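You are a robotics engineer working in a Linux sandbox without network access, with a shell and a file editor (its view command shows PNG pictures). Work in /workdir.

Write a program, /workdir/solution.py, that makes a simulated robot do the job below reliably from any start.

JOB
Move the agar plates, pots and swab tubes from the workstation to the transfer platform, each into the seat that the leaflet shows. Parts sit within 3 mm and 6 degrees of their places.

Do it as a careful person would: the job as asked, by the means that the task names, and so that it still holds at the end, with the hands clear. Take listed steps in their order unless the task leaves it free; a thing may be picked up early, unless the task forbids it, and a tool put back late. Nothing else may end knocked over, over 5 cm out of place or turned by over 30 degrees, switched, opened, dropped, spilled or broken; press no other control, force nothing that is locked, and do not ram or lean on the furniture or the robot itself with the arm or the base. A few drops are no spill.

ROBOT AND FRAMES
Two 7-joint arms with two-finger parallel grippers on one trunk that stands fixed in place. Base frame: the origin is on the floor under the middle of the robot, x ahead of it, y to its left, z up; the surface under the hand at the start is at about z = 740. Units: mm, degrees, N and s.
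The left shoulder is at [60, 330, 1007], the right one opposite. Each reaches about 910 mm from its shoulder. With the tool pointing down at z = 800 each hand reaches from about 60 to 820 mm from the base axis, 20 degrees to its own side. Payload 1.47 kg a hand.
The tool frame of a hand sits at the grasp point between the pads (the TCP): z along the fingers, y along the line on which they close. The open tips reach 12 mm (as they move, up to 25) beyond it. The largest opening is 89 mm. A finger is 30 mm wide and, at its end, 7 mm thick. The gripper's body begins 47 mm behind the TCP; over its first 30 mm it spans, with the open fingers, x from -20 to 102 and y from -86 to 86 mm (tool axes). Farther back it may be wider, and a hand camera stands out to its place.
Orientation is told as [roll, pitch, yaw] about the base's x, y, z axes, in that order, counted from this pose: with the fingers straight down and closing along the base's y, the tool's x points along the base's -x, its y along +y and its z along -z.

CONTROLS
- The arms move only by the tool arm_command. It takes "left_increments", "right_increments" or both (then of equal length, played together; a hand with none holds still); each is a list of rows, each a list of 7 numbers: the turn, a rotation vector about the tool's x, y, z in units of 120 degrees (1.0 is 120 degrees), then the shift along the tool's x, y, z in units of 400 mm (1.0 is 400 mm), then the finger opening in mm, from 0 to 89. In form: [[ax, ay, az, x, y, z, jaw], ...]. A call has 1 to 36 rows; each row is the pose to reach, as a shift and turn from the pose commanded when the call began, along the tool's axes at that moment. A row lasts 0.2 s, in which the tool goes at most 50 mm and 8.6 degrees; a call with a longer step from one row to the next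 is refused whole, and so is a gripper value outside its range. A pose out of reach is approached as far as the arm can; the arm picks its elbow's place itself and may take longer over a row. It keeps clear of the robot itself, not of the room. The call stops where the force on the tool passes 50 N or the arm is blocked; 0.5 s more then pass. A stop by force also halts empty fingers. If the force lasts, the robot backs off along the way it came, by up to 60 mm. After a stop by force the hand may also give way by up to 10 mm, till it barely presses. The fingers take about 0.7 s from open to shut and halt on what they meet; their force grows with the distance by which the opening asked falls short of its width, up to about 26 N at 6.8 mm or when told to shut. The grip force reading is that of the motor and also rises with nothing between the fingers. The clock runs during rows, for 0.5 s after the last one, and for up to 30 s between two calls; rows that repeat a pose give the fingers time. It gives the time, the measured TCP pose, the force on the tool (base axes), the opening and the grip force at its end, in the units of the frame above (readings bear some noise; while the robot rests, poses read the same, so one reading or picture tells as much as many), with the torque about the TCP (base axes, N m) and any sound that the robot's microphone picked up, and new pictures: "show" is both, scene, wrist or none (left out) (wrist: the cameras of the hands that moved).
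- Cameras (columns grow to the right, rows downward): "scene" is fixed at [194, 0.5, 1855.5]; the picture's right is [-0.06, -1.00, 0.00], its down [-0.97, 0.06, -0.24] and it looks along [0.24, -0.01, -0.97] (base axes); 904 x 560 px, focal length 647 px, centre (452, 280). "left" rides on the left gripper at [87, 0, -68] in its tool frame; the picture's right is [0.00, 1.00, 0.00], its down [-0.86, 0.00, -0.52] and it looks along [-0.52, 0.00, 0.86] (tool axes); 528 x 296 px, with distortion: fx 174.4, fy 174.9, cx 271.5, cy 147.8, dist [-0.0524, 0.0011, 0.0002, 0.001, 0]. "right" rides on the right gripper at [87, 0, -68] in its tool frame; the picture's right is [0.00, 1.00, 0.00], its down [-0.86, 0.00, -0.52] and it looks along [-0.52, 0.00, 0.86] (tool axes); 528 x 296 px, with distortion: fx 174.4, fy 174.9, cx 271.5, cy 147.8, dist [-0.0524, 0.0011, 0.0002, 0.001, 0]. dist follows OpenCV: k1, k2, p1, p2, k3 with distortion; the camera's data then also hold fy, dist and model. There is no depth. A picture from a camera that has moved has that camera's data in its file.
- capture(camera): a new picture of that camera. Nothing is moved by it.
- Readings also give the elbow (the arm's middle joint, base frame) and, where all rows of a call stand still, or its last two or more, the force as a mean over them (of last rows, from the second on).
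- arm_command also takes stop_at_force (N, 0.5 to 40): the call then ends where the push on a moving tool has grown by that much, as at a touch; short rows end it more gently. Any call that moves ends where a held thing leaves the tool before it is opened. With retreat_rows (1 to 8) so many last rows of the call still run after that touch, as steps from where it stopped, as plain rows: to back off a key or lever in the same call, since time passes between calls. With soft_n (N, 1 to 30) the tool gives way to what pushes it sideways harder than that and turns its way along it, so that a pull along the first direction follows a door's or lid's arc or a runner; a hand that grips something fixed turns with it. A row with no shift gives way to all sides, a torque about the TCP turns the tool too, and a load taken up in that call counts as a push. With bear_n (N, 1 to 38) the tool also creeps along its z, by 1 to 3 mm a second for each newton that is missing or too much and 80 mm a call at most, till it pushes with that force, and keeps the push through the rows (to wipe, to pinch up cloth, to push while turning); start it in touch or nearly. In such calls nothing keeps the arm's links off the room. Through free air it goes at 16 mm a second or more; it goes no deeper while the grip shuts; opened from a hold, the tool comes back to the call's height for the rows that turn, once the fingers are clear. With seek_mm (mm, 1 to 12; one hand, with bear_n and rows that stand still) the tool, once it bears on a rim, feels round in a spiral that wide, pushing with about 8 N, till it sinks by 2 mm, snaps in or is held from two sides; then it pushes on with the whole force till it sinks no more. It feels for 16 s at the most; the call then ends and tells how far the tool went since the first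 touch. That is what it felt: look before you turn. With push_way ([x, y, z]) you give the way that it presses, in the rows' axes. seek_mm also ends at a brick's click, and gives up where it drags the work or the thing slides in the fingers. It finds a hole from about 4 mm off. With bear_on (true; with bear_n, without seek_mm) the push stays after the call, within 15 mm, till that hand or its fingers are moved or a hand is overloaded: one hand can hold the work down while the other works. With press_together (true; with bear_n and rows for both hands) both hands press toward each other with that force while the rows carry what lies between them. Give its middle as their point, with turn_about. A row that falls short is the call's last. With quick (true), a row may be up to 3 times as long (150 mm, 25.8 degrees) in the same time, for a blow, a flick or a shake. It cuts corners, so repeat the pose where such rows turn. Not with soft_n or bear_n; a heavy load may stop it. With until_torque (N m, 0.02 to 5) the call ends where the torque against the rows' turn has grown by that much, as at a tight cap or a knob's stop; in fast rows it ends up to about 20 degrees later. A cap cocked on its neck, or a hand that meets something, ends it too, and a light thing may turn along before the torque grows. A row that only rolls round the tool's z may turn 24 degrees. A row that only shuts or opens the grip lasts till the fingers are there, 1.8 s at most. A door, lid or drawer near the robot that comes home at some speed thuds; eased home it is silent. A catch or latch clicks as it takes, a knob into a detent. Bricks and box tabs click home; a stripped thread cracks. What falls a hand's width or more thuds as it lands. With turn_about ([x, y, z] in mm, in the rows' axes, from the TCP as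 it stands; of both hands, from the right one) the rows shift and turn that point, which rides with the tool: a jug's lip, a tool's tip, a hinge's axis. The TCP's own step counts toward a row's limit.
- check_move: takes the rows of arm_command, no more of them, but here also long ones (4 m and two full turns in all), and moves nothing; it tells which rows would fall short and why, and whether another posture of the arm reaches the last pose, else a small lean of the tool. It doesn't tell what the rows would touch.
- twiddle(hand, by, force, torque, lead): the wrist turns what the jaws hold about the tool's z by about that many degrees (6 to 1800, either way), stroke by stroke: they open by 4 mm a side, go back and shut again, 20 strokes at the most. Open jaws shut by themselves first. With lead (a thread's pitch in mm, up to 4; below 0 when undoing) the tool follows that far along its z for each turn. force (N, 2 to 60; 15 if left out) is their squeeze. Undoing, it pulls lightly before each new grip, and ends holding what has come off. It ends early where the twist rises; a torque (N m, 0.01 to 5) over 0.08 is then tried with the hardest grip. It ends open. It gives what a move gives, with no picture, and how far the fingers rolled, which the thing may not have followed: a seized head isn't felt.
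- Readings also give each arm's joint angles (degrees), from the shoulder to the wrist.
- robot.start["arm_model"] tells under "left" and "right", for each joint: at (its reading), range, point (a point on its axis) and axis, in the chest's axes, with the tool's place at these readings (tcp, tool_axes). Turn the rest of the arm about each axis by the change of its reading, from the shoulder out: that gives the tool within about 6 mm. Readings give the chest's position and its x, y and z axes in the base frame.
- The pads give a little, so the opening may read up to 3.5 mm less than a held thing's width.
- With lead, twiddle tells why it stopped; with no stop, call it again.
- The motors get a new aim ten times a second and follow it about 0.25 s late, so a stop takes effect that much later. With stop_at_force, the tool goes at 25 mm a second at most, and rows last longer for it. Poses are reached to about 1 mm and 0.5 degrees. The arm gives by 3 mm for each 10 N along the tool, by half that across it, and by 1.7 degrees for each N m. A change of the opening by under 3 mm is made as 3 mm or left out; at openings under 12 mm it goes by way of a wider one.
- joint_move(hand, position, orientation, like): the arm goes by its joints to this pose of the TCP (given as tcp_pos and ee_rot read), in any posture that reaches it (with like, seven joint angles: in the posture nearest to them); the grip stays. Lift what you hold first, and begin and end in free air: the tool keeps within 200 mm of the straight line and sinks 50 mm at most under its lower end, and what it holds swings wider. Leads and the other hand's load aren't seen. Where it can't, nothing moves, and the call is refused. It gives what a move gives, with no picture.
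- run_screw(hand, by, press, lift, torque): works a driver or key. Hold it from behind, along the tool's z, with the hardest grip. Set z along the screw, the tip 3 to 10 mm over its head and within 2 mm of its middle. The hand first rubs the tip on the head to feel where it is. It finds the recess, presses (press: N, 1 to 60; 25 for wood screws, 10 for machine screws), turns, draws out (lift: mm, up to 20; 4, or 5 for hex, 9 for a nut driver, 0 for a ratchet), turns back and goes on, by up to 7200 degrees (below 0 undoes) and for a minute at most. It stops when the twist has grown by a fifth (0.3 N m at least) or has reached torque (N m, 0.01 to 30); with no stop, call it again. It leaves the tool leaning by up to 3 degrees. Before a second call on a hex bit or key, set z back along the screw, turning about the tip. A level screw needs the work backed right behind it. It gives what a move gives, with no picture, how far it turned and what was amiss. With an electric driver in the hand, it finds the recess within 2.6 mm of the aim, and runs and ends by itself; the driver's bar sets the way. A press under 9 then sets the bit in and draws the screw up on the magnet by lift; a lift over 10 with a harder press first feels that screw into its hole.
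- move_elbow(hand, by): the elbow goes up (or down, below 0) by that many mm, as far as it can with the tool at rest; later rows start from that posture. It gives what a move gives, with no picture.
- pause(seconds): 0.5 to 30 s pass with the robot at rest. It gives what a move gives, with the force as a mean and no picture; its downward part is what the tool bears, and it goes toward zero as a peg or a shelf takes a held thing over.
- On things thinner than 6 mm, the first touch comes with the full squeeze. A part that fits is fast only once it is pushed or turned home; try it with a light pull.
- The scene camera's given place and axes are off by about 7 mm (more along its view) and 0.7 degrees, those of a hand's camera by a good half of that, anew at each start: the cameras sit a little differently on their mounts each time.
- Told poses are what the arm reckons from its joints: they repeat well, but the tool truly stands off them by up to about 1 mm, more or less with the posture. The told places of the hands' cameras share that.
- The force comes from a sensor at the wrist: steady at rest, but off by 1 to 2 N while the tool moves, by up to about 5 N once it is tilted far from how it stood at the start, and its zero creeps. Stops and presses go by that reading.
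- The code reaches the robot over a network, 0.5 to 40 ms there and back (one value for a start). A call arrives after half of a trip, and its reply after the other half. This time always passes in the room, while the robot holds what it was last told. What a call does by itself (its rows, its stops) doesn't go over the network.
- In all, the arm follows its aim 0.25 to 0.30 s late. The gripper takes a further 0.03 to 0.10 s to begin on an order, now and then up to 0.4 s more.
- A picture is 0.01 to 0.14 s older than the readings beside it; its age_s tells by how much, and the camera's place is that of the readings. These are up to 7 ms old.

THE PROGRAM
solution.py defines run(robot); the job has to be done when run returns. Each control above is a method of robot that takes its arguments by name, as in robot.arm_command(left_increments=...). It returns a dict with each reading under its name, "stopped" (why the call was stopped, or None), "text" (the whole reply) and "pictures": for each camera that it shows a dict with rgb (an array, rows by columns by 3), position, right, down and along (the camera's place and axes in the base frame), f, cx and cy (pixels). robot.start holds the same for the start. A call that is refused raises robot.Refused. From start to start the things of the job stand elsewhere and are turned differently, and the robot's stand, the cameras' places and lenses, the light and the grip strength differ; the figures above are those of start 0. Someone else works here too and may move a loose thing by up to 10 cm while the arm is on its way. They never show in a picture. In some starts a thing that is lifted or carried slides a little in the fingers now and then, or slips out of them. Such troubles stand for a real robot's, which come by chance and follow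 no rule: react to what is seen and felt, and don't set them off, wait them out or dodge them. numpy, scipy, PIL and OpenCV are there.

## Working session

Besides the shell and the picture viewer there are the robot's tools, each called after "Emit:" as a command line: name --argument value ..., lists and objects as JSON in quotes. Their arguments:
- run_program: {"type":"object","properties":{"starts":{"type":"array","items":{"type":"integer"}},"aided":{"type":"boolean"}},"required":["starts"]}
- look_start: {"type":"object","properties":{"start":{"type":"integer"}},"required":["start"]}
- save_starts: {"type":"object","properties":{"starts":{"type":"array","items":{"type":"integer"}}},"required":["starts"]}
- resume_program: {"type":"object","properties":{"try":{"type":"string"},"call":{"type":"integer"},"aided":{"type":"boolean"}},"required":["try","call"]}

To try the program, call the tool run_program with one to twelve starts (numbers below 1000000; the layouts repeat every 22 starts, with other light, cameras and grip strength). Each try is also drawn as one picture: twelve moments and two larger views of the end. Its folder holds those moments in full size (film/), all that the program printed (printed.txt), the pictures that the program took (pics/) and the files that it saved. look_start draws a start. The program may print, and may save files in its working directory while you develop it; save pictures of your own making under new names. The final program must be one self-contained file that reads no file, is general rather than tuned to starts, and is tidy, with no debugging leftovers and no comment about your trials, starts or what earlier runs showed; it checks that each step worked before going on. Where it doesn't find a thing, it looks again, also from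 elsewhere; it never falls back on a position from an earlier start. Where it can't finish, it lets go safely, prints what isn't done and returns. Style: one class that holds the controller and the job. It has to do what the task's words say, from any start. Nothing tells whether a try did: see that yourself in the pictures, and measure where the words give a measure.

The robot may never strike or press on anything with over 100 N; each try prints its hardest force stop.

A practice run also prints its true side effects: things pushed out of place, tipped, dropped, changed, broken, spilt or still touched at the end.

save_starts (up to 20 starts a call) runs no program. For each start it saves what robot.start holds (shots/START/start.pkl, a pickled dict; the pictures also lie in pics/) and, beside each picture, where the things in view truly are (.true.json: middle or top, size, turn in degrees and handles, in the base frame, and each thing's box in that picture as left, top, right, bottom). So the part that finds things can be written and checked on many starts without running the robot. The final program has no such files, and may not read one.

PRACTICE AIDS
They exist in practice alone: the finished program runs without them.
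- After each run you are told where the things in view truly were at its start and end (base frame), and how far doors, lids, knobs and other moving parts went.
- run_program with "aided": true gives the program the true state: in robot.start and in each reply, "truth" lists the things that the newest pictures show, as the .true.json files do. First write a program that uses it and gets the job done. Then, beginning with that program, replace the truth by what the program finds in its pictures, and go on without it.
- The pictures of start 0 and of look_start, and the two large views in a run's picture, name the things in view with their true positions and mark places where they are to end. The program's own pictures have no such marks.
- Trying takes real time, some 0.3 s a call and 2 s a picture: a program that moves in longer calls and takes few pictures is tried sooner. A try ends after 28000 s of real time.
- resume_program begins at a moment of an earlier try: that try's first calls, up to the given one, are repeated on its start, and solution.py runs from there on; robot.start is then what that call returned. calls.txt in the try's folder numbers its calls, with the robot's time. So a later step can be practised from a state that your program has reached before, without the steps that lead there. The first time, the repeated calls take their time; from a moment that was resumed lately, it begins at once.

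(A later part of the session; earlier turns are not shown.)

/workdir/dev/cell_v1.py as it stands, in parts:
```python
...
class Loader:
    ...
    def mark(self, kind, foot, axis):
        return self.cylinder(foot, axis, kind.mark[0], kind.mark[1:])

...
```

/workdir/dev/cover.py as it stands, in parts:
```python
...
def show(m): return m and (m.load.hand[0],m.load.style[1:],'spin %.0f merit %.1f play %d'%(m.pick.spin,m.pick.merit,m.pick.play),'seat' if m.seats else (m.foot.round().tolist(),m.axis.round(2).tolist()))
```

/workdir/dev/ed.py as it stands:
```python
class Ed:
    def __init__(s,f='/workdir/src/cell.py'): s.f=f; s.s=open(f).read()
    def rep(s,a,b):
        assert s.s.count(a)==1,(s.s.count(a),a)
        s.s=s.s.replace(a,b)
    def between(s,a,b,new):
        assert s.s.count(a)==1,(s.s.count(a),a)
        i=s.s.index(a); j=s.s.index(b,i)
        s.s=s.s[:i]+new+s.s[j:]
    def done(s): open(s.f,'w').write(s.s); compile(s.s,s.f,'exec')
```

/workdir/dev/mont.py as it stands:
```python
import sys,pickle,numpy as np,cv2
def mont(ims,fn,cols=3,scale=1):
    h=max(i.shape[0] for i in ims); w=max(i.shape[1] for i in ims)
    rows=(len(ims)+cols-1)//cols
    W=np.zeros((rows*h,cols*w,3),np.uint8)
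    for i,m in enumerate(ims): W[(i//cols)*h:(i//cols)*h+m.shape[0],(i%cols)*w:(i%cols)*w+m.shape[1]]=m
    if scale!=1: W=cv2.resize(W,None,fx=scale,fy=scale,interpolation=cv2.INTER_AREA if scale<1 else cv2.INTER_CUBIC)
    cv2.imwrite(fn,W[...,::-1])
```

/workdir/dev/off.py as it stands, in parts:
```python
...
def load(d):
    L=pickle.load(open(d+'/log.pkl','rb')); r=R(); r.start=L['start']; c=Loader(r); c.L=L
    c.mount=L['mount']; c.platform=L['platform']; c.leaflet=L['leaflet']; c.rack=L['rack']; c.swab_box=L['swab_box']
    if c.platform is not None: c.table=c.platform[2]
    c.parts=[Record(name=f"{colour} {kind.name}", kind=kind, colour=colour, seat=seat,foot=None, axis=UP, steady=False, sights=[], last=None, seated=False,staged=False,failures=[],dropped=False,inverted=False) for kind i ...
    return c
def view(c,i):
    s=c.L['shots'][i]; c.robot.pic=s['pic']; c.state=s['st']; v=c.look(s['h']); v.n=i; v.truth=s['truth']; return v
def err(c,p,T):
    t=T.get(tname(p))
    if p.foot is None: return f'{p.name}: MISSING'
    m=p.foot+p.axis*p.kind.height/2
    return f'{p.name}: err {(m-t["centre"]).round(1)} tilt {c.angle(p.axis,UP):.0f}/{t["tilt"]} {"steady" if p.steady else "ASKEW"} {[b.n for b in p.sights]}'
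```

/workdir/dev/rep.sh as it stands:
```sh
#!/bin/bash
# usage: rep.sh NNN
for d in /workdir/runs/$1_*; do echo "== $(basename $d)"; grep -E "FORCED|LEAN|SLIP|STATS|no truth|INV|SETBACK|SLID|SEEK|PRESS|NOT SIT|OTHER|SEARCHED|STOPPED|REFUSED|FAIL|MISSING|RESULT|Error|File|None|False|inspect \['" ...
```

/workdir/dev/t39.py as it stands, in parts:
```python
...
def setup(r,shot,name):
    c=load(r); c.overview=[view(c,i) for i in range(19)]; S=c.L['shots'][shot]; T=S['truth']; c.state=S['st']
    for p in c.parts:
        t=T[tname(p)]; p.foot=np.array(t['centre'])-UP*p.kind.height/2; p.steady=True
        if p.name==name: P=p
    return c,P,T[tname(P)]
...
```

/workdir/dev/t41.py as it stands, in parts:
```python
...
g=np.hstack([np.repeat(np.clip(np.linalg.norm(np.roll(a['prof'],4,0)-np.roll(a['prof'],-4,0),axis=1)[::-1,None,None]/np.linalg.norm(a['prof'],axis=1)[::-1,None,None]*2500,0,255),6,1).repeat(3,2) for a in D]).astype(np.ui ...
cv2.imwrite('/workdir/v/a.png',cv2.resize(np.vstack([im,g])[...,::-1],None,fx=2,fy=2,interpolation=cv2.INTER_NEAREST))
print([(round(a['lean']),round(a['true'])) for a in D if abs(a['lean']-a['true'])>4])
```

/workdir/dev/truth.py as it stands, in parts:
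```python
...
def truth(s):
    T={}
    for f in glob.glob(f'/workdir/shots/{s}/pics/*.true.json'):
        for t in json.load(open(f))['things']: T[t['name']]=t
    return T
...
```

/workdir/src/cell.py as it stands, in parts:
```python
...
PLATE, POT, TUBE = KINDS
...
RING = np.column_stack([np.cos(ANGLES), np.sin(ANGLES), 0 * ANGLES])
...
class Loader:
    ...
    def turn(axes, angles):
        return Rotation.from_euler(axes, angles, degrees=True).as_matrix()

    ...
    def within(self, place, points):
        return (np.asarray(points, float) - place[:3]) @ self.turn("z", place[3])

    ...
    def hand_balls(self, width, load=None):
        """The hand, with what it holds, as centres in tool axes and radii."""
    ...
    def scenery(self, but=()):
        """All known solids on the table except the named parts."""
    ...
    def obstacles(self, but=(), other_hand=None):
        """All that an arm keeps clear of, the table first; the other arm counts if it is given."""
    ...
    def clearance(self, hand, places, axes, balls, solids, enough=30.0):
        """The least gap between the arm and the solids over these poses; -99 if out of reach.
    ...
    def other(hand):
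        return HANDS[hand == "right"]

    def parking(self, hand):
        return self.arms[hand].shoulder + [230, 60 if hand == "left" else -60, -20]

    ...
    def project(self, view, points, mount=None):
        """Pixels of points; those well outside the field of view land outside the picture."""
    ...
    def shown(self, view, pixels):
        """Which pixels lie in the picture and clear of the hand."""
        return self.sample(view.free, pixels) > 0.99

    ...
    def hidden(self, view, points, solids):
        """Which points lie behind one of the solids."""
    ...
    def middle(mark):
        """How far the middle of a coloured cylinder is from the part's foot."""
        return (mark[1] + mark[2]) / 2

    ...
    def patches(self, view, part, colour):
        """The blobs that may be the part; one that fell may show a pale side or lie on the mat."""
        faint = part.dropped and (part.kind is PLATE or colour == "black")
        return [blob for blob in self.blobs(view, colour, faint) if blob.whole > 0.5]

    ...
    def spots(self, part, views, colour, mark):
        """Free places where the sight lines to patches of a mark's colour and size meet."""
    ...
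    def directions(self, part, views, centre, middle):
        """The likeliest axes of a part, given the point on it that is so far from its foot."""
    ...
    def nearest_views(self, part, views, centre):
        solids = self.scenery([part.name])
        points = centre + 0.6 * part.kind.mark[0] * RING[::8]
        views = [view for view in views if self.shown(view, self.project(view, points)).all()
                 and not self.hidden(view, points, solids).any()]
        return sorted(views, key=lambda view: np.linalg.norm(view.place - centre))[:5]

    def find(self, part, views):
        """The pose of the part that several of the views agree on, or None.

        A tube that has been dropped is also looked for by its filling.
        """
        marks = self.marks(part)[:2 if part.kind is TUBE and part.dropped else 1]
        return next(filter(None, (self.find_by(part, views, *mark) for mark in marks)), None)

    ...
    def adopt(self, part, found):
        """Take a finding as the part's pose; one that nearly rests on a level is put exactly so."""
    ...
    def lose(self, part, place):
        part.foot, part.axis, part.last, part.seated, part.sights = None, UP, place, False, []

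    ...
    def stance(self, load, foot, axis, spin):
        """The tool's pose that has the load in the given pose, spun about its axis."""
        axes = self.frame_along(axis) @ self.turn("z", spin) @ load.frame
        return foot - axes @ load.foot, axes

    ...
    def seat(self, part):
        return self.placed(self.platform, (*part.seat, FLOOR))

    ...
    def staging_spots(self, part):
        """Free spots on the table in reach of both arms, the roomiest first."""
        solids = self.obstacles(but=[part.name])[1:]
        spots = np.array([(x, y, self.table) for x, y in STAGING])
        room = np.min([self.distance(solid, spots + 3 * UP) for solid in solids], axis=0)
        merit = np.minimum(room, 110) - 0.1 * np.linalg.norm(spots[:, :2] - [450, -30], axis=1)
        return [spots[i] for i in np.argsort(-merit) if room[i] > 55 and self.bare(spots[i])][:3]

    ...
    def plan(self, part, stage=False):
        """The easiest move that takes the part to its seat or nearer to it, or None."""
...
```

```bash
cd /workdir; dev/rep.sh 037 150 40 | grep -v -E "STATS|PRESS|RESULT" | grep -v "== 037_start134" | head -150
```

```text
== 037_start127
[260 384s]    SEEK
[296 434s] FORCED DROP green swab tube 2 10 [612.  67. 858.]
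[296 434s] REACH FAIL right [ -4. 582. 933.   0.  15. 174.] [ 36. 681. 860.  -0.  10. 170.] [35. 40.  2. 81. -4. 49. 12.] dropped
[296 434s] SETBACK dropped
[344 496s]   SEARCHED 51 green swab tube: err [ 4.  -1.3 -0.8] tilt 0/7 steady n5 [732.0, 49.0, 789.0]
[390 570s]    SEEK
== 037_start128
[160 244s]    SEEK
[306 463s] FORCED DROP green pot 8 10 [626.  22. 906.]
[306 463s] REACH FAIL right [ 29. 666. 906.   0.   0.  91.] [ 32. 668. 906.  -0.  -0.  91.] [30. 44.  3. 63. -2. 73. 90.] dropped
[306 463s] SETBACK dropped
[378 558s]   SEARCHED 59 green pot: err [-0.2  0.3  0.2] tilt 86/86 steady n5 [335.0, -31.0, 759.0]
[450 649s] STOPPED arm_command stopped in row 4 (right hand): the held thing left the tool; the commanded pose is now the measured one
[450 651s] SLIP green swab tube from [720. 148. 833.] at [437. 153. 846.] t 7.1 stopped in row 4
[450 651s] SETBACK the green swab tube slipped out of the fingers
[451 651s] STOPPED arm_command stopped in row 1 (right hand): the held thing left the tool; the commanded pose is now the measured one
[451 652s] REACH FAIL right [-15. 238. 987.   0.   0.  90.] [ 52. 614. 878.   0.   4. 161.] [43. 30. 12. 92. -9. 55. 25.] the right hand was held up
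[451 652s]   SEARCHED 67 green swab tube: MISSING [387.0, 123.0, 747.0]
[451 652s] SETBACK the right hand was held up
[479 689s]   SEARCHED 71 green swab tube: err [-0.3 -1.   0.1] tilt 89/89 steady n4 [387.0, 123.0, 747.0]
[499 722s] FORCED DROP green swab tube 2 6 [363.  91. 802.]
[499 722s] REACH FAIL right [ 47. 456. 792.   0.   0. 236.] [ 54. 519. 802.   0.   1. 321.] [  58.   23.   -4.  116.    3.   42. -144.] dropped
[499 722s] SETBACK dropped
[536 765s]   SEARCHED 78 green swab tube: err [-0.7 -0.3  0.1] tilt 89/89 steady n5 [400.0, 115.0, 747.0]
[555 797s]    over rel(tool) [ 1.  -0.2  0.1] tilt 90 SLID
[580 824s]    LEAN 84 60 seen 60.1
[618 875s]    SEEK
[638 905s] FORCED DROP pink swab tube 3 12 [ 426. -126.  849.]
[638 905s] REACH FAIL right [ 14. 596. 933.   0.  25. 176.] [ 29. 420. 850.   0.   0. 176.] [ 26.   1.   3. 137.  -0.  42.   4.] dropped
[638 905s] SETBACK dropped
[663 934s]   SEARCHED 96 pink swab tube: err [-0.4 -0.2  0.1] tilt 89/89 steady n5 [458.0, -32.0, 747.0]
[677 957s]    over rel(tool) [ 1.6  0.2 -0.2] tilt 90 SLID
[705 988s]    LEAN 102 52 seen 50.4
== 037_start129
[125 189s]    over rel(tool) [-0.9  0.9  5.4] tilt 0 SLID
[144 214s] STOPPED arm_command stopped in row 6 (left hand): the held thing left the tool; the commanded pose is now the measured one
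[144 217s] SLIP yellow agar plate from [548. 404. 766.] at [546. 225. 795.] t 3.8 stopped in row 6
[144 217s] SETBACK the yellow agar plate slipped out of the fingers
[173 248s]   SEARCHED 30 yellow agar plate: err [-0.7 -0.2 -0.1] tilt 0/0 steady n5 [566.0, 328.0, 754.0]
[280 399s]    SEEK
[450 636s] FORCED DROP black swab tube 3 9 [441.  57. 843.]
[450 636s] REACH FAIL right [ 10. 586. 930.   0.  35. 160.] [ 45. 544. 842.   0.  -0. 172.] [ 46.  22.   0. 109.   0.  49.   8.] dropped
[450 636s] SETBACK dropped
[484 676s]   SEARCHED 70 black swab tube: err [-2.1  0.1 -0.2] tilt 89/89 steady n5 [418.0, 141.0, 747.0]
[501 704s] STOPPED arm_command stopped in row 2 (right hand): the held thing left the tool; the commanded pose is now the measured one
[501 705s] SLIP black swab tube from [448. 152. 770.] at [434.  97. 857.] t 4.6 stopped in row 2
[501 705s] SETBACK the black swab tube slipped out of the fingers
[540 749s]   SEARCHED 77 black swab tube: err [ 0.2  0.5 -0.3] tilt 89/89 ASKEW n5 [436.0, 90.0, 747.0]
[575 793s]    LEAN 80 60 seen 58.2
== 037_start130
[123 183s]    over rel(tool) [-0.4  0.3 -0.9] tilt 3 SLID
[286 432s] FORCED DROP green swab tube 9 11 [ 641. -367.  934.]
[286 432s] REACH FAIL right [ -4. 582. 934.   0.  15. 184.] [ -4. 583. 935.  -0.  15. 184.] [  6.  14. -10. 111.   6.  41.  -8.] dropped
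[286 432s] SETBACK dropped
[313 463s]   SEARCHED 54 green swab tube: err [0.3 1.7 0.5] tilt 89/89 steady n5 [653.0, -594.0, 747.0]
[332 496s]    over rel(tool) [ 0.1  0.8 -0.2] tilt 90 SLID
[356 523s]    LEAN 60 60 seen 59.4
[363 531s]    SEEK
[389 570s] FORCED DROP black swab tube 6 9 [ 443. -246.  848.]
[389 570s] REACH FAIL right [  0. 579. 932.   0.  25. 180.] [ 13. 392. 848.   0.   0. 179.] [ 25.  -4. -12. 143.  -2.  41.   2.] dropped
[389 570s] SETBACK dropped
[418 599s]   SEARCHED 69 black swab tube: err [-0.9  1.1  0.5] tilt 89/89 steady n5 [418.0, -233.0, 747.0]
[434 623s]    over rel(tool) [0.5 0.7 0.4] tilt 90 SLID
[458 650s]    LEAN 75 60 seen 57.3
[506 711s] FORCED DROP pink swab tube 7 11 [ 427. -288.  871.]
[506 711s] REACH FAIL right [  4. 583. 933.   0.  15. 186.] [  6. 370. 870.   0.   1. 186.] [ 13. -12.  -7. 147.  -2.  43.  -4.] dropped
[506 711s] SETBACK dropped
[535 740s]   SEARCHED 83 pink swab tube: err [-0.6  1.1  0.5] tilt 89/89 steady n5 [436.0, -278.0, 747.0]
[551 765s]    over rel(tool) [-0.2  0.8  0.5] tilt 90 SLID
[578 794s]    LEAN 89 52 seen 50.3
[599 818s]    over rel(tool) [ 0.4 -1.   2.9] tilt 2 SLID
[601 820s]    SEEK
== 037_start131
[199 294s] STOPPED arm_command stopped in row 4 (right hand): the held thing left the tool; the commanded pose is now the measured one
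[199 297s] SLIP brown agar plate from [667. 186. 778.] at [645.  75. 800.] t 3.7 stopped in row 4
[199 297s] SETBACK the brown agar plate slipped out of the fingers
[200 297s] STOPPED arm_command stopped in row 1 (right hand): the held thing left the tool; the commanded pose is now the measured one
[200 298s] REACH FAIL right [-15. 238. 987.   0.   0. 270.] [ 35. 711. 809.   0.  25. 185.] [29. 44.  6. 91. -3. 21. -5.] the right hand was held up
[200 298s]   SEARCHED 33 brown agar plate: MISSING [641.0, 77.0, 754.0]
[200 298s] SETBACK the right hand was held up
[251 361s]   SEARCHED 39 brown agar plate: err [ 0.7 -0.9 -0.2] tilt 0/0 steady n5 [641.0, 77.0, 754.0]
[266 387s]    SEEK
[341 513s] STOPPED arm_command stopped in row 3 (left hand): the held thing left the tool; the commanded pose is now the measured one
[341 514s] SLIP orange pot from [901. 101. 811.] at [390. -86. 834.] t 17.4 stopped in row 3
[341 514s] SETBACK the orange pot slipped out of the fingers
[377 555s]   SEARCHED 56 orange pot: err [ 0.7  1.  -0.2] tilt 86/86 steady n5 [466.0, -63.0, 759.0]
[438 626s] FORCED DROP orange pot 6 10 [ 561. -112.  908.]
[438 626s] REACH FAIL right [ 15. 606. 906.   0.   0.  65.] [ 23. 547. 908.  -0.   0.  64.] [ 26.  18.  -3. 104.   1.  58. 115.] dropped
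[438 626s] SETBACK dropped
[510 717s]   SEARCHED 71 orange pot: err [ 1.   0.6 -0.2] tilt 86/86 steady n5 [409.0, -33.0, 759.0]
[528 742s]    over rel(tool) [ 1.  -0.6 -0.7] tilt 91 SLID
[553 769s]    over rel(tool) [0.4 0.8 3.6] tilt 4 SLID
[613 852s] FORCED DROP green swab tube 4 12 [543.  67. 859.]
[613 852s] REACH FAIL right [ -4. 583. 933.   0.  15. 184.] [ 39. 626. 860.   0.   7. 181.] [36. 31.  4. 94. -2. 48.  0.] dropped
[613 852s] SETBACK dropped
[649 893s]   SEARCHED 90 green swab tube: err [-0.  -1.  -0.3] tilt 89/89 steady n5 [611.0, 73.0, 753.0]
[676 932s]    LEAN 93 60 seen 61.3
[712 984s]    SEEK
[729 1027s] STOPPED arm_command stopped in row 10 (right hand): the held thing left the tool; the commanded pose is now the measured one
[729 1030s] SLIP pink swab tube from [726.   2. 835.] at [ 467. -287.  905.] t 9.6 stopped in row 1
[729 1030s] SETBACK the pink swab tube slipped out of the fingers
[760 1061s]   SEARCHED 105 pink swab tube: err [-0.1 -0.1 -0.3] tilt 89/89 steady n5 [457.0, -290.0, 747.0]
[775 1087s]    over rel(tool) [ 2.1 -0.3 -0.8] tilt 90 SLID
[801 1116s]    LEAN 111 52 seen 50.8
[802 1116s]    hang rel(tool) [ 0.1 -0.9  2.4] tilt 2 SLID
[810 1125s] FORCED DROP pink swab tube 2 6 [ 470. -135.  837.]
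[810 1125s] REACH FAIL right [  6. 588. 926.   0.  52.  84.] [ 26. 455. 837.  -0.  -0. 212.] [ 28.   8.  -3. 130.   1.  42. -33.] dropped
[810 1125s] SETBACK dropped
[837 1154s]   SEARCHED 116 pink swab tube: err [ 1.1 -1.2 -0.3] tilt 89/89 steady n5 [439.0, -119.0, 747.0]
[863 1186s]    LEAN 119 52 seen 53.2
== 037_start132
[119 172s] FORCED DROP purple agar plate 4 7 [565. 111. 810.]
[119 172s] REACH FAIL left [-53. 528. 791.   0.   0.  83.] [-23. 551. 810.  -0.  -0.  88.] [ 26.  27.  -2. 109.   1.  45. -92.] dropped
[119 172s] SETBACK dropped
[149 204s]   SEARCHED 25 purple agar plate: err [0.7 0.3 0.1] tilt 0/0 steady n5 [617.0, 220.0, 754.0]
[201 279s]    SEEK
[259 369s] FORCED DROP blue pot 8 10 [550.  15. 843.]
[259 369s] REACH FAIL left [-53. 528. 840.   0.   0.  63.] [-33. 583. 842.  -0.  -0.  64.] [  24.   29.   11.   99.   -7.   52. -111.] dropped
[259 369s] SETBACK dropped
[288 400s]   SEARCHED 47 blue pot: err [0.6 0.7 0.6] tilt 0/0 steady n5 [621.0, 91.0, 781.0]
[318 450s] FORCED DROP orange pot 5 11 [540.  34. 855.]
[318 450s] REACH FAIL right [ 15. 606. 907.   0.   0.  65.] [ 37. 602. 855.   0.  -0.  64.] [ 44.  32.  -9.  92.   6.  56. 112.] dropped
[318 450s] SETBACK dropped
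[351 489s]   SEARCHED 57 orange pot: err [-0.4  0.5  0.6] tilt 0/0 steady n5 [458.0, 117.0, 775.0]
[405 576s] FORCED DROP green swab tube 5 8 [ 454. -260.  853.]
[405 576s] REACH FAIL right [ -4. 582. 934.   0.  15. 184.] [ 10. 400. 853.   0.   0. 183.] [ 31.  -3. -21. 141.  -2.  42.  -1.] dropped
[405 576s] SETBACK dropped
[427 601s]   SEARCHED 69 green swab tube: err [0.2 0.7 0.1] tilt 89/89 steady n4 [408.0, -219.0, 747.0]
[451 628s]    LEAN 72 60 seen 59.9
[501 695s]    SEEK
== 037_start133
[202 289s]    over rel(tool) [ 0.3 -0.  -1.4] tilt 3 SLID
[218 310s]    SEEK
[339 490s] FORCED DROP green swab tube 10 11 [ 642. -369.  933.]
[339 490s] REACH FAIL right [ -4. 583. 933.   0.  15. 184.] [ -4. 583. 934.   0.  15. 184.] [ 11.  14. -16. 111.   7.  41.  -9.] dropped
[339 490s] SETBACK dropped
[365 518s]   SEARCHED 60 green swab tube: err [ 0.3 -0.2 -0.1] tilt 89/89 steady n5 [645.0, -472.0, 747.0]
[384 548s]    over rel(tool) [ 0.1  0.1 -0.9] tilt 90 SLID
[409 575s]    LEAN 66 60 seen 59.3
[438 614s] FORCED DROP black swab tube 9 12 [405.  65. 850.]
[438 614s] REACH FAIL right [  0. 580. 933.   0.  25. 180.] [ 49. 525. 849.   0.   0. 178.] [ 57.  18.  -8. 114.   3.  47.  -0.] dropped
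[438 614s] SETBACK dropped
[478 658s]   SEARCHED 74 black swab tube: err [ 0.5 -0.5 -0.1] tilt 89/89 steady n5 [408.0, 56.0, 747.0]
[498 686s] STOPPED arm_command stopped in row 3 (right hand): the held thing left the tool; the commanded pose is now the measured one
[498 687s] SLIP black swab tube from [382.  79. 771.] at [381.  78. 806.] t 1.1 stopped in row 3
[498 687s] SETBACK the black swab tube slipped out of the fingers
[537 730s]   SEARCHED 81 black swab tube: err [ 0.8 -1.1 -0.1] tilt 89/89 steady n5 [414.0, 51.0, 747.0]
[568 770s]    LEAN 84 60 seen 58.4
[619 830s]    SEEK
```

```bash
cd /workdir; grep -v straighten runs/037_start134/dev.txt | sed 's/ cpu[0-9]*//' | cut -c1-170 | sed -n 15,110p
```

```text
[104 126s] PLAN purple agar plate [686. 274. 746.] (('left', 0, (12, 57)), 'spin 60 merit 11.0 play 18', array([380., -60., 740.]))
[107 159s]   sight 19 purple agar plate: err [-0.6  0.6 -0.2] tilt 0/0 steady n5
[109 163s]   sight 20 purple agar plate: err [-1.   0.5 -0.2] tilt 0/0 steady n5
[116 174s]    over rel(tool) [-0.5  0.1  0.4] tilt 0 
[117 176s]    insert True [ 0.2 -0.2  0.5] calls 1
[120 179s] PLAN purple agar plate [380. -59. 740.] (('right', 0, (12, 57)), 'spin 110 merit 11.0 play 18', 'seat')
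[130 193s]   sight 22 purple agar plate: err [-0.9  0.3 -0.2] tilt 0/0 steady n0
[132 196s]   sight 23 purple agar plate: err [-1.1  0.3 -0.2] tilt 0/0 steady n0
[139 207s]    over rel(tool) [ 0.7  0.3 -0.4] tilt 0 
[141 209s]    PRESS
[142 211s]    insert True [ 0.5 -0.3  0.3] calls 3
[145 215s] PLAN yellow agar plate [566. 254. 746.] (('right', 15, (12, 57)), 'spin 230 merit 9.2 play 18', 'seat')
[153 225s]   sight 26 yellow agar plate: err [ 0.7  0.8 -0.2] tilt 0/0 steady n5
[155 228s]   sight 27 yellow agar plate: err [ 0.7 -0.  -0.2] tilt 0/0 steady n5
[162 239s]    over rel(tool) [-1.   0.3  4.3] tilt 0 SLID
[164 241s]    PRESS
[165 244s]    insert True [ 1.  -0.7  8.2] calls 3
[168 247s] PLAN red agar plate [821. 245. 740.] (('left', 15, (12, 57)), 'spin 160 merit 9.8 play 18', array([380., -60., 740.]))
[178 261s]   sight 30 red agar plate: err [ 0.8 -0.3 -0.2] tilt 0/0 steady n5
[180 265s]   sight 31 red agar plate: err [ 0.6 -0.9 -0.2] tilt 0/0 steady n5
[185 274s] FORCED DROP red agar plate 5 11 [673.  69. 880.]
[185 274s] REACH FAIL left [-51. 503. 793.   0.  15. 171.] [-23. 667. 879.   0.  15. 168.] [ 21.  33.   2.  91.   3.  42. -15.] dropped
[185 274s] SETBACK dropped
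[357 478s]   SEARCHED 60 red agar plate: MISSING [787.0, 99.0, 766.0]
[357 478s] SETBACK the red agar plate was not found
[531 692s]   SEARCHED 89 red agar plate: MISSING [787.0, 99.0, 766.0]
[531 692s] SETBACK the red agar plate was not found
[531 692s] PLAN brown agar plate [565.  97. 746.] (('right', 0, (12, 57)), 'spin 110 merit 11.0 play 18', 'seat')
[542 709s]   sight 90 brown agar plate: err [-0.3  1.  -0.2] tilt 0/0 steady n5
[544 712s]   sight 91 brown agar plate: err [-0.8  2.  -0.2] tilt 0/0 steady n5
[550 722s]    over rel(tool) [ 2.2 -0.2  0.2] tilt 1 
[551 724s]    insert True [1.  0.1 0.2] calls 1
[554 728s] PLAN blue pot [563. 396. 740.] (('left', 0, (64, 42)), 'spin 70 merit 11.0 play 18', array([380., -60., 740.]))
[565 746s]   sight 93 blue pot: err [-0.4  0.   0.3] tilt 0/0 steady n5
[567 750s]   sight 94 blue pot: err [-0.5 -0.1  0.3] tilt 0/0 steady n5
[575 762s]    over rel(tool) [0.3 0.3 0. ] tilt 0 
[576 764s]    insert True [-0.3  0.6  0.4] calls 1
[579 767s] PLAN blue pot [380. -59. 740.] (('right', 0, (64, 42)), 'spin 210 merit 11.0 play 18', 'seat')
[589 781s]   sight 96 blue pot: err [0.1 0.7 0.3] tilt 0/0 steady n0
[591 785s]   sight 97 blue pot: err [0.2 0.7 0.3] tilt 0/0 steady n0
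[596 792s] FORCED DROP blue pot 2 10 [478. -68. 976.]
[596 792s] REACH FAIL right [ 19. 617. 906.   0.   0. 171.] [ 32. 493. 977.   0.   0. 170.] [ 32.   4.   0. 110.   0.  65.  10.] dropped
[596 792s] SETBACK dropped
[616 817s]   SEARCHED 101 blue pot: err [-1.3 -0.2 -0.2] tilt 86/86 steady n4 [305.0, -82.0, 759.0]
[616 817s] PLAN blue pot [338. -73. 756.] (('left', 60, (64, 42)), 'spin 16 merit 9.3 play 18', array([380., -60., 740.]))
[630 835s]   sight 102 blue pot: err [ 0.4  0.8 -0.2] tilt 86/86 steady n4
[632 838s]   sight 103 blue pot: err [ 0.5  1.1 -0.2] tilt 86/86 steady n4
[635 842s] STOPPED arm_command stopped in row 3 (left hand): the held thing left the tool; the commanded pose is now the measured one
[635 844s] SLIP blue pot from [273. -90. 772.] at [273. -90. 808.] t 1.5 stopped in row 3
[635 844s] SETBACK the blue pot slipped out of the fingers
[681 905s]   SEARCHED 107 blue pot: err [-1.2  0.7 -0.2] tilt 86/86 steady n4 [310.0, -78.0, 759.0]
[681 905s] PLAN blue pot [343. -66. 756.] (('left', 60, (64, 42)), 'spin 18 merit 5.3 play 18', array([380., -60., 740.]))
[695 923s]   sight 108 blue pot: err [ 0.1  1.  -0.2] tilt 86/86 steady n4
[697 927s]   sight 109 blue pot: err [-0.   0.9 -0.2] tilt 86/86 steady n4
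[712 943s]    over rel(tool) [-2.5  0.3  2.2] tilt 1 SLID
[713 945s]    insert True [-1.4 -0.1  3.2] calls 1
[716 948s] PLAN blue pot [378. -60. 740.] (('right', 0, (64, 42)), 'spin 110 merit 11.0 play 18', 'seat')
[728 964s]   sight 111 blue pot: err [-0.6  0.9  0.3] tilt 0/0 steady n0
[730 968s]   sight 112 blue pot: err [-0.9  1.1  0.3] tilt 0/0 steady n0
[736 977s]    over rel(tool) [1.3 0.1 2.5] tilt 1 SLID
[737 980s]    PRESS
[738 982s]    insert True [0.2 0.3 2.2] calls 2
[741 985s] PLAN orange pot [411.  89. 740.] (('right', 0, (64, 42)), 'spin 140 merit 11.0 play 18', 'seat')
[746 991s]   sight 114 orange pot: err [-0.3  0.3  0.3] tilt 0/0 steady n5
[748 994s]   sight 115 orange pot: err [-0.6  0.   0.3] tilt 0/0 steady n5
[754 1003s]    over rel(tool) [ 0.4 -0.1  0.2] tilt 0 
[755 1006s]    insert True [ 0.5 -0.5 -0.1] calls 1
[758 1009s] PLAN green pot [474. 278. 756.] (('left', 90, (64, 42)), 'spin 347 merit 7.2 play 18', array([388., -65., 761.]))
[766 1022s]   sight 117 green pot: err [-0.4  1.3 -0.2] tilt 86/86 steady n5
[768 1026s]   sight 118 green pot: err [-0.   1.6 -0.2] tilt 86/86 steady n5
[787 1051s]    over rel(tool) [-0.5 -0.3  0.4] tilt 88 SLID
[788 1053s]    insert True [-0.5  0.4 -2.4] calls 1
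[791 1056s] PLAN green pot [390. -63. 761.] (('right', 60, (64, 42)), 'spin 283 merit 10.1 play 18', array([380., -30., 740.]))
[806 1075s]   sight 120 green pot: err [0.7 0.9 1.8] tilt 90/86 steady n0
[808 1079s]   sight 121 green pot: err [1.4 0.6 1.8] tilt 90/86 steady n0
[819 1091s] STOPPED arm_command stopped in row 2 (right hand): the held thing left the tool; the commanded pose is now the measured one
[819 1092s] SLIP green pot from [374.   4. 772.] at [386. -23. 971.] t 9.2 stopped in row 2
[819 1092s] SETBACK the green pot slipped out of the fingers
[857 1138s]   SEARCHED 126 green pot: err [-0.4  1.7 -0.2] tilt 86/86 steady n5 [339.0, 12.0, 759.0]
[857 1138s] PLAN green pot [367.  -8. 756.] (('right', 60, (64, 42)), 'spin 323 merit 9.5 play 18', array([380., -30., 740.]))
[871 1161s]   sight 127 green pot: err [ 0.6  1.4 -0.2] tilt 86/86 steady n5
[873 1165s]   sight 128 green pot: err [ 1.   1.3 -0.2] tilt 86/86 steady n5
[888 1182s] FORCED DROP green pot 2 5 [390. -33. 902.]
[888 1182s] REACH FAIL right [ 42. 443. 834.   0.  60. 298.] [ 42. 443. 902.   0.  60. 299.] [  26.   33.   -6.   93.   38.  104. -149.] dropped
[888 1182s] SETBACK dropped
[995 1321s]   SEARCHED 143 green pot: err [-0.7 -0.4 -0.2] tilt 86/86 steady n5 [306.0, 169.0, 759.0]
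[995 1321s] PLAN green pot [293. 202. 756.] (('right', 60, (64, 42)), 'spin 111 merit 8.9 play 18', array([380., -30., 740.]))
[1008 1339s]   sight 144 green pot: err [-0.3  0.6 -0.2] tilt 86/86 steady n5
[1010 1342s]   sight 145 green pot: err [-1.   1.2 -0.2] tilt 86/86 steady n5
[1024 1359s]    over rel(tool) [ 0.6 -0.4 -0.5] tilt 1 
[1025 1361s]    insert True [ 0.   0.2 -1.2] calls 1
[1028 1364s] PLAN green pot [379. -29. 740.] (('right', 0, (64, 42)), 'spin 110 merit 11.0 play 18', 'seat')
[1035 1370s]   sight 147 green pot: err [-0.7  1.   0.3] tilt 0/0 steady n0
[1037 1373s]   sight 148 green pot: err [-0.8  0.7  0.3] tilt 0/0 steady n0
[1040 1377s] STOPPED arm_command stopped in row 3 (right hand): the held thing left the tool; the commanded pose is now the measured one
[1040 1378s] SLIP green pot from [379. -29. 816.] at [380. -29. 852.] t 1.2 stopped in row 3
```

```bash
cd /workdir; for s in 134 135 136 137 138; do echo == $s; grep -E "FORCED|SLIP|LEAN|RESULT|SETBACK|Error" runs/037_start$s/dev.txt | grep -v dropped | sed 's/ cpu[0-9]*//' | cut -c1-190 | tail -12; done; cd dev; cat > t45.py <<'EOF'
from off import *
from mont import mont
c=load('/workdir/runs/037_start134'); ims=[]
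for i in range(32,62):
    v=view(c,i); t=v.truth['red agar plate']; px=c.project(v,np.array([t['centre']],float))
    if c.shown(v,px[None])[0,0]:
        d=np.linalg.norm(v.place-t['centre']); x,y=px[0].astype(int); r=int(60*174/d)+8
        im=cv2.copyMakeBorder(c.L['shots'][i]['pic']['rgb'],r,r,r,r,0)[y:y+2*r,x:x+2*r]; im=cv2.resize(im,(220,220),interpolation=cv2.INTER_CUBIC); cv2.putText(im,'%d d%.0f'%(i,d),(2,14),0,.5,(255,255,0),1); ims.append(im)
print(t,c.rack,c.leaflet)
mont(ims,'/workdir/v/a.png',7)
EOF
python t45.py
```

```text
== 134
[635 844s] SLIP blue pot from [273. -90. 772.] at [273. -90. 808.] t 1.5 stopped in row 3
[635 844s] SETBACK the blue pot slipped out of the fingers
[819 1092s] SLIP green pot from [374.   4. 772.] at [386. -23. 971.] t 9.2 stopped in row 2
[819 1092s] SETBACK the green pot slipped out of the fingers
[888 1182s] FORCED DROP green pot 2 5 [390. -33. 902.]
[1040 1378s] SLIP green pot from [379. -29. 816.] at [380. -29. 852.] t 1.2 stopped in row 3
[1040 1378s] SETBACK the green pot slipped out of the fingers
[1131 1516s] FORCED DROP black swab tube 7 8 [404. 165. 925.]
[1192 1597s]    LEAN 169 60 seen 58.4
[1437 1906s] SETBACK the red agar plate was not found
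    if s.n==CAP: raise RuntimeError('call cap')
RuntimeError: call cap
== 135
[246 363s] FORCED DROP blue pot 2 6 [ 691. -204.  905.]
[412 600s] FORCED DROP black swab tube 6 11 [521.  32. 855.]
[472 680s]    LEAN 76 60 seen 58.9
[539 766s] RESULT pur[0, -2, 1]t0 yel[1, -1, 1]t0 red[0, -1, 1]t0 bro[2, -2, 1]t0 blu[0, -1, 0]t0 ora[1, -1, 0]t0 gre[2, -2, 0]t0 gre[0, -2, 0]t0 bla[-1, -1, 0]t0 pin[0, -1, 0]t0
== 136
[399 621s] FORCED DROP black swab tube 6 9 [ 442. -247.  850.]
[446 676s]    LEAN 69 52 seen 49.2
[477 719s] FORCED DROP pink swab tube 4 10 [ 425. -233.  852.]
[546 801s]    LEAN 83 52 seen 49.7
[593 856s] RESULT pur[1, 0, 0]t0 yel[1, -1, 0]t0 red[1, 0, 0]t0 bro[1, 0, 0]t0 blu[1, 0, -1]t0 ora[1, -1, -1]t0 gre[1, -1, -1]t0 gre[0, -1, -1]t0 bla[1, 0, -1]t0 pin[0, -1, -1]t0
== 137
[129 192s] SETBACK the fingers did not close on the purple agar plate
[347 502s] FORCED DROP green swab tube 6 11 [ 524. -373.  920.]
[406 580s]    LEAN 57 60 seen 60.5
[437 623s] FORCED DROP black swab tube 10 11 [435.  -8. 849.]
[513 721s]    LEAN 71 60 seen 57.4
[559 779s] FORCED DROP pink swab tube 10 12 [426. -69. 853.]
[632 870s]    LEAN 85 52 seen 50.6
[678 924s] RESULT pur[1, 0, 0]t0 yel[1, 0, 0]t0 red[1, 0, 0]t0 bro[0, 0, 0]t0 blu[1, 0, 0]t0 ora[1, 0, 0]t0 gre[1, -1, 0]t0 gre[0, 1, 0]t0 bla[1, 0, 0]t0 pin[0, 0, 0]t0
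== 138
[209 319s] FORCED DROP red agar plate 4 5 [ 556. -395.  848.]
[358 517s] FORCED DROP green swab tube 11 12 [ 451. -257.  852.]
[434 606s]    LEAN 65 60 seen 59.1
[491 690s] FORCED DROP pink swab tube 11 13 [ 427. -267.  851.]
[584 810s]    LEAN 81 52 seen 50.8
[628 861s] RESULT pur[2, -1, 1]t0 yel[1, -1, 1]t0 red[1, -1, 1]t0 bro[2, -1, 1]t0 blu[1, 0, 0]t0 ora[1, 0, 0]t0 gre[2, -1, 0]t0 gre[1, -1, 0]t0 bla[2, -1, 0]t0 pin[1, -1, 0]t0
{'name': 'red agar plate', 'centre': [787.0, 99.0, 766.0], 'size': [57.0, 57.0, 16.0], 'yaw': -112.0, 'tilt': 55, 'foot_top_z': [730.0, 803.0]} [729.554368   151.38172657 739.80457033   0.10815921] [776.21170413 -32.90339407 740.46942411  -2.95016068]
```

View /workdir/v/a.png

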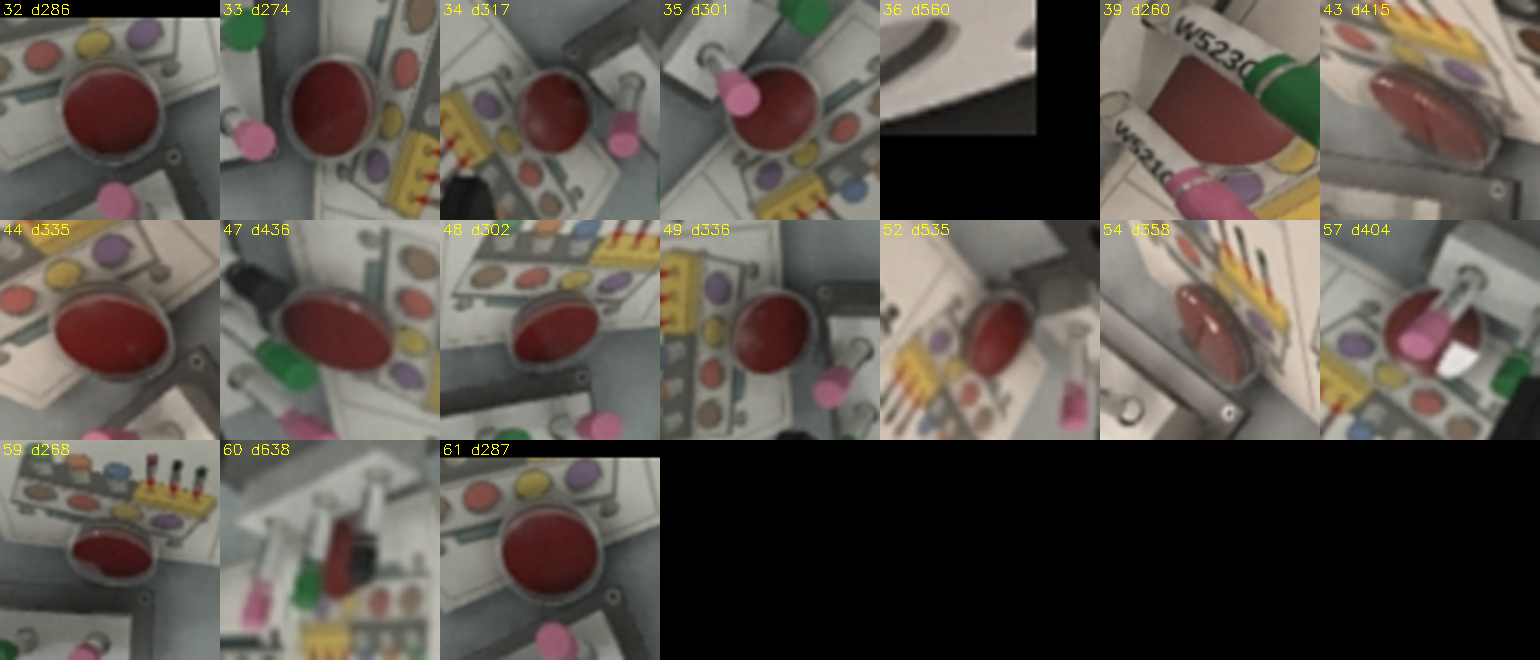

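```bash
cd /workdir/dev; cat > /tmp/e.py <<'EOF'
from ed import Ed
e=Ed()
e.rep("points[:, 2] < ground + part.kind.height + 12]","points[:, 2] < ground + max(part.kind.height, part.kind.radius) + 12]")
e.done()
EOF
PYTHONPATH=. python /tmp/e.py; cat cover.py | head -30; cat > t46.py <<'EOF'
from cover import *
import t39
c,p,t=t39.setup('/workdir/runs/037_start134',33,'red agar plate')
for q in c.parts: print(q.name,q.foot.round())
p.dropped=True; c.lose(p,None)
V=[view(c,i) for i in range(32,36)]
for n in (2,3,4):
    f=c.find(p,V[:n]); print(n,f and (f.foot.round(),f.axis.round(2),f.trust.round(2)))
c.adopt(p,f); print(err(c,p,V[0].truth),p.inverted)
print(show(c.plan(p)))
for q in c.parts[7:]: q.foot=c.seat(q)
print(show(c.plan(p)))
EOF
python t46.py
```

```text
import sys; sys.path.insert(0,'/workdir/dev')
from off import *
def world(r,shot=18):
    c=load(r); c.overview=[view(c,i) for i in range(19)]; T=c.L['shots'][shot]['truth']
    for p in c.parts:
        t=T[tname(p)]; p.foot=np.array(t['centre'])-UP*p.kind.height/2; p.steady=True
    c.state=c.L['start']; return c
def show(m): return m and (m.load.hand[0],m.load.style[1:],'spin %.0f merit %.1f play %d'%(m.pick.spin,m.pick.merit,m.pick.play),'seat' if m.seats else (m.foot.round().tolist(),m.axis.round(2).tolist()))
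purple agar plate [ 558. -252.  792.]
yellow agar plate [ 557. -174.  792.]
red agar plate [787.  99. 758.]
brown agar plate [565.  96. 746.]
blue pot [564. 395. 740.]
orange pot [412.  89. 740.]
green pot [440. 280. 724.]
green swab tube [730. 150. 746.]
black swab tube [729. 195. 746.]
pink swab tube [730. 105. 746.]
2 None
3 None
4 NoneTraceback (most recent call last):
  File "/workdir/dev/t46.py", line 9, in <module>
    c.adopt(p,f); print(err(c,p,V[0].truth),p.inverted)
    ~~~~~~~^^^^^
  File "/workdir/src/cell.py", line 1250, in adopt
    kind, foot, axis, views = part.kind, found.foot, found.axis, found.views
                                         ^^^^^^^^^^
AttributeError: 'NoneType' object has no attribute 'foot'
```

```bash
cd /workdir/dev; cat > t47.py <<'EOF'
from cover import *
import t39
c,p,t=t39.setup('/workdir/runs/037_start134',33,'red agar plate')
p.dropped=True; c.lose(p,None)
V=[view(c,i) for i in range(32,36)]
for v in V: print([(b.middle.round(),round(b.area),round(b.whole,2)) for b in c.patches(v,p,'red')],c.project(v,np.array(t['centre'])).round())
sp=c.spots(p,V,'red',PLATE.mark); print(np.round(sp))
for ce in sp[:2]:
    near=c.nearest_views(p,V,ce); print([v.n for v in near]); 
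    for ax in [UP]+c.directions(p,near,ce,11.3):
        f=c.fit(p,near,ce-ax*11.3,ax,(9,9,9,12,12),.25*28.5+3); print(ax.round(2),f.foot.round(),f.axis.round(2),f.trust.round(2),f.evidence.round(2),f.shown.round(2))
EOF
python t47.py
```

```text
[(array([ 23., 263.]), 22, np.float64(1.0)), (array([221.,  37.]), 1008, np.float64(1.0)), (array([194.,  15.]), 100, np.float64(1.0))] [221.  37.]
[(array([457., 227.]), 22, np.float64(1.0)), (array([471., 216.]), 26, np.float64(1.0)), (array([497., 208.]), 228, np.float64(1.0)), (array([507., 187.]), 45, np.float64(1.0)), (array([376., 153.]), 52, np.float64(1.0)), (array([411.,  92.]), 32, np.float64(1.0)), (array([350.,  71.]), 1021, np.float64(1.0)), (array([380.,  54.]), 108, np.float64(1.0))] [349.  72.]
[(array([462., 252.]), 52, np.float64(0.72)), (array([ 72., 216.]), 40, np.float64(1.0)), (array([ 46., 202.]), 277, np.float64(1.0)), (array([219., 180.]), 38, np.float64(1.0)), (array([ 36., 174.]), 38, np.float64(1.0)), (array([ 18., 152.]), 40, np.float64(1.0)), (array([228., 158.]), 549, np.float64(1.0)), (array([153., 122.]), 86, np.float64(1.0)), (array([110., 111.]), 31, np.float64(1.0)), (array([347.,  93.]), 143, np.float64(1.0)), (array([348.,  72.]), 100, np.float64(1.0)), (array([82., 22.]), 227, np.float64(1.0))] [228. 158.]
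[(array([346., 276.]), 13, np.float64(1.0)), (array([266., 227.]), 35, np.float64(1.0)), (array([314., 197.]), 38, np.float64(1.0)), (array([369., 174.]), 15, np.float64(1.0)), (array([369., 137.]), 65, np.float64(1.0)), (array([342., 130.]), 649, np.float64(1.0))] [342. 130.]
[[788. 100. 765.]]
[]Traceback (most recent call last):
  File "/workdir/dev/t47.py", line 11, in <module>
    f=c.fit(p,near,ce-ax*11.3,ax,(9,9,9,12,12),.25*28.5+3); print(ax.round(2),f.foot.round(),f.axis.round(2),f.trust.round(2),f.evidence.round(2),f.shown.round(2))
  File "/workdir/src/cell.py", line 1140, in fit
    x = self.solve(lambda trial: np.concatenate([gaps(trial, trace) for trace in traces]),
                   x, np.zeros(5), spread, 0.8, 1.2, 3)
  File "/workdir/src/cell.py", line 207, in solve
    errors = misfit(x)
  File "/workdir/src/cell.py", line 1140, in <lambda>
    x = self.solve(lambda trial: np.concatenate([gaps(trial, trace) for trace in traces]),
                                 ~~~~~~~~~~~~~~^^^^^^^^^^^^^^^^^^^^^^^^^^^^^^^^^^^^^^^^^^
ValueError: need at least one array to concatenate
```

```bash
cd /workdir/dev; cat > /tmp/e.py <<'EOF'
from ed import Ed
e=Ed()
e.between("    def nearest_views(self","    def find(self",'''    def nearest_views(self, part, views, centre):
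        """The nearest views of a mark at this place, those in which it is partly hidden last."""
        solids = self.scenery([part.name])
        points = centre + 0.6 * part.kind.mark[0] * RING[::8]
        ranks = [(self.hidden(view, points, solids).sum(), np.linalg.norm(view.place - centre), i)
                 for i, view in enumerate(views)
                 if self.shown(view, self.project(view, points)).all()]
        return [views[i] for hidden, _, i in sorted(ranks)[:5] if hidden < 2]

''')
e.done()
EOF
PYTHONPATH=. python /tmp/e.py; python t47.py | tail -6; python t46.py | tail -6; cat st2.py | head -40
```

```text
[[788. 100. 765.]]
[33, 32, 34]
[0. 0. 1.] [794. 100. 753.] [-0.23 -0.04  0.97] 0.94 [0.5  0.54 0.49] [[0.53 0.56 0.53]]
[0.09 0.   1.  ] [793. 100. 752.] [-0.13 -0.05  0.99] 0.95 [0.5  0.54 0.49] [[0.53 0.56 0.53]]
[-0.17  0.47  0.87] [796.  98. 758.] [-0.68  0.2   0.71] 0.91 [0.67 0.68 0.74] [[0.76 0.76 0.76]]
[-0.5  -0.    0.87] [795.  99. 760.] [-0.8   0.09  0.59] 0.99 [0.99 0.99 0.98] [[1. 1. 1.]]
2 (array([791.,  99., 752.]), array([0.02, 0.02, 1.  ]), np.float64(0.95))
3 (array([795.,  99., 760.]), array([-0.8 ,  0.1 ,  0.59]), np.float64(0.98))
4 (array([795.,  99., 760.]), array([-0.8 ,  0.09,  0.59]), np.float64(0.99))
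red agar plate: err [ 2.   0.7 -1.7] tilt 54/55 ASKEW [33, 32, 34] False
None
None
import glob,re,collections,sys
n=0; tot=collections.Counter(); carry=collections.Counter(); starts=0
for d in sorted(sum((glob.glob('/workdir/runs/'+g) for g in sys.argv[1].split(',')),[])):
    try: L=[l for l in open(d+'/dev.txt') if 'straighten' not in l]
    except: continue
    if not any('PLAN' in l for l in L): continue
    n+=1; out=[]
    for i,l in enumerate(L):
        if re.search(r"PLAN \w+ swab tube \[[^]]* 79\d\.\]",l) or 'CASE' in l: break
        m=re.search(r'SLIP (\w+) ([a-z ]+) from \[(.*?)\] at \[(.*?)\] t ([\d.]+)',l)
        if m:
            s=next((x for x in L[i:] if 'SEARCHED' in x),'')
            t=re.search(r'tilt \d+/(\d+)',s); at=[int(float(v)) for v in m[4].split()]
            w=re.findall(r'\[([-\d., ]+)\]\s*$',s); 
            dist=''
            if w:
                w=[float(v) for v in w[0].split(',')]; dist='%d'%(((w[0]-at[0])**2+(w[1]-at[1])**2)**.5)
            out.append(f"{m[2][:4]}@{m[5]}s z{at[2]} "+('MISSING' if 'MISSING' in s else f't{t[1] if t else "?"} d{dist}')); tot[m[2]]+=1
    starts+=bool(out)
    if out: print(d.split('/')[-1].replace('_start',':'),' | '.join(out))
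print(n,starts,dict(tot))
```

```bash
cd /workdir/dev; grep -n "axis\[2\] < 0.7\|axis\[2\] > 0.7" ../src/cell.py; cat > /tmp/e.py <<'EOF'
from ed import Ed
e=Ed()
e.rep('''        kind, lying, spots = part.kind, part.axis[2] < 0.7, self.staging_spots(part)
''','''        kind, lying, spots = part.kind, self.lies(part), self.staging_spots(part)
''')
e.rep('''        (height, width), lying = grip, part.axis[2] < 0.7 and part.kind is not PLATE
''','''        (height, width), lying = grip, self.lies(part)
''')
e.rep('''    def hold(self, hand, part, lean, grip, rim):
''','''    @staticmethod
    def lies(part):
        """Whether a pot or tube is on its side."""
        return part.kind is not PLATE and part.axis[2] < 0.7

    def hold(self, hand, part, lean, grip, rim):
''')
e.rep("-1.5 if part.kind is TUBE and part.axis[2] < 0.7 else 0","-1.5 if part.kind is TUBE and self.lies(part) else 0")
e.rep("        if part.axis[2] < 0.7:\n            self.lose","        if self.lies(part):\n            self.lose")
e.rep("if move.seats and part.axis[2] < 0.7:","if move.seats and self.lies(part):")
e.rep("racked = part.steady and part.axis[2] > 0.7","racked = part.steady and not self.lies(part)")
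e.done()
EOF
PYTHONPATH=. python /tmp/e.py; python t46.py | tail -3
```

```text
1254:        if axis[2] > 0.7:
1275:        part.inverted = axis[2] > 0.7 and all(self.pale(view, part, foot) for view in views)
1282:        found = self.fit(part, [view], foot, axis, (4, 4, 0, 6 * (axis[2] < 0.7), 0), 5)
1321:        if found.shown[0, 0] < 0.35 and part.axis[2] < 0.7:
1324:            found = self.shifted(view, part) if part.axis[2] > 0.7 else None
1333:            if (part is target or part.foot is None or part.seated or part.axis[2] < 0.7
1513:        (height, width), lying = grip, part.axis[2] < 0.7 and part.kind is not PLATE
1618:        kind, lying, spots = part.kind, part.axis[2] < 0.7, self.staging_spots(part)
1711:        for height in (36, -1.5 if part.kind is TUBE and part.axis[2] < 0.7 else 0):
1790:            part.kind is TUBE and axis[2] > 0.7 and foot[2] > self.table + 1)
1818:            racked = part.steady and part.axis[2] > 0.7
1828:        if part.axis[2] < 0.7:
1865:            if move.seats and part.axis[2] < 0.7:
red agar plate: err [ 2.   0.7 -1.7] tilt 54/55 ASKEW [33, 32, 34] False
None
None
```

```bash
cd /workdir/dev; cat >> t46.py <<'EOF'
names=['table','DECK','NAME','PROW','POTB','TUBEB','MAT','RACK','box','leaf','stand']
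print(c.within(c.leaflet,p.foot)@c.turn('y',SHEET_LEAN))
for hand in HANDS:
  so=c.obstacles([p.name],c.parking(c.other(hand)))
  for lean in LEANS:
    l=c.hold(hand,p,lean,PLATE.grips[0],6); best=None
    for spin in range(0,360,10):
        pl,ax=c.stance(l,p.foot,p.axis,spin)
        if abs(ax[2,1])>.4 or ax[2,2]>0: continue
        g=[c.clearance(hand,pl[None],ax[None],c.hand_balls(66),[s]) for s in so]
        col=pl+np.outer([6,20,45,90],UP); g2=[c.clearance(hand,col,np.array([ax]*4),c.hand_balls(66),[s]) for s in so]
        if best is None or min(g)>best[0]: best=(round(min(g),1),(names+['o']*20)[np.argmin(g)],spin,round(min(g2),1),(names+['o']*20)[np.argmin(g2)])
    print(hand,lean,best)
EOF
python t46.py | tail -15
```

```text
[  1.43646838 132.64650343  22.7198647 ]
right 0 (np.float64(-1.1), 'leaf', 180, np.float64(1.8), 'leaf')
right 15 (np.float64(-1.7), 'leaf', 340, np.float64(1.2), 'leaf')
right 25 (np.float64(-2.7), 'MAT', 330, np.float64(0.9), 'leaf')
right 35 (-99.0, 'table', 0, -99.0, 'table')
right 45 (-99.0, 'table', 0, -99.0, 'table')
right 55 (-99.0, 'table', 0, -99.0, 'table')
right 62 (-99.0, 'table', 0, -99.0, 'table')
left 0 (-99.0, 'table', 0, -99.0, 'table')
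left 15 (-99.0, 'table', 0, -99.0, 'table')
left 25 (np.float64(-0.1), 'leaf', 0, np.float64(2.8), 'leaf')
left 35 (-99.0, 'table', 0, -99.0, 'table')
left 45 (-99.0, 'table', 0, -99.0, 'table')
left 55 (-99.0, 'table', 0, -99.0, 'table')
left 62 (-99.0, 'table', 0, -99.0, 'table')
```

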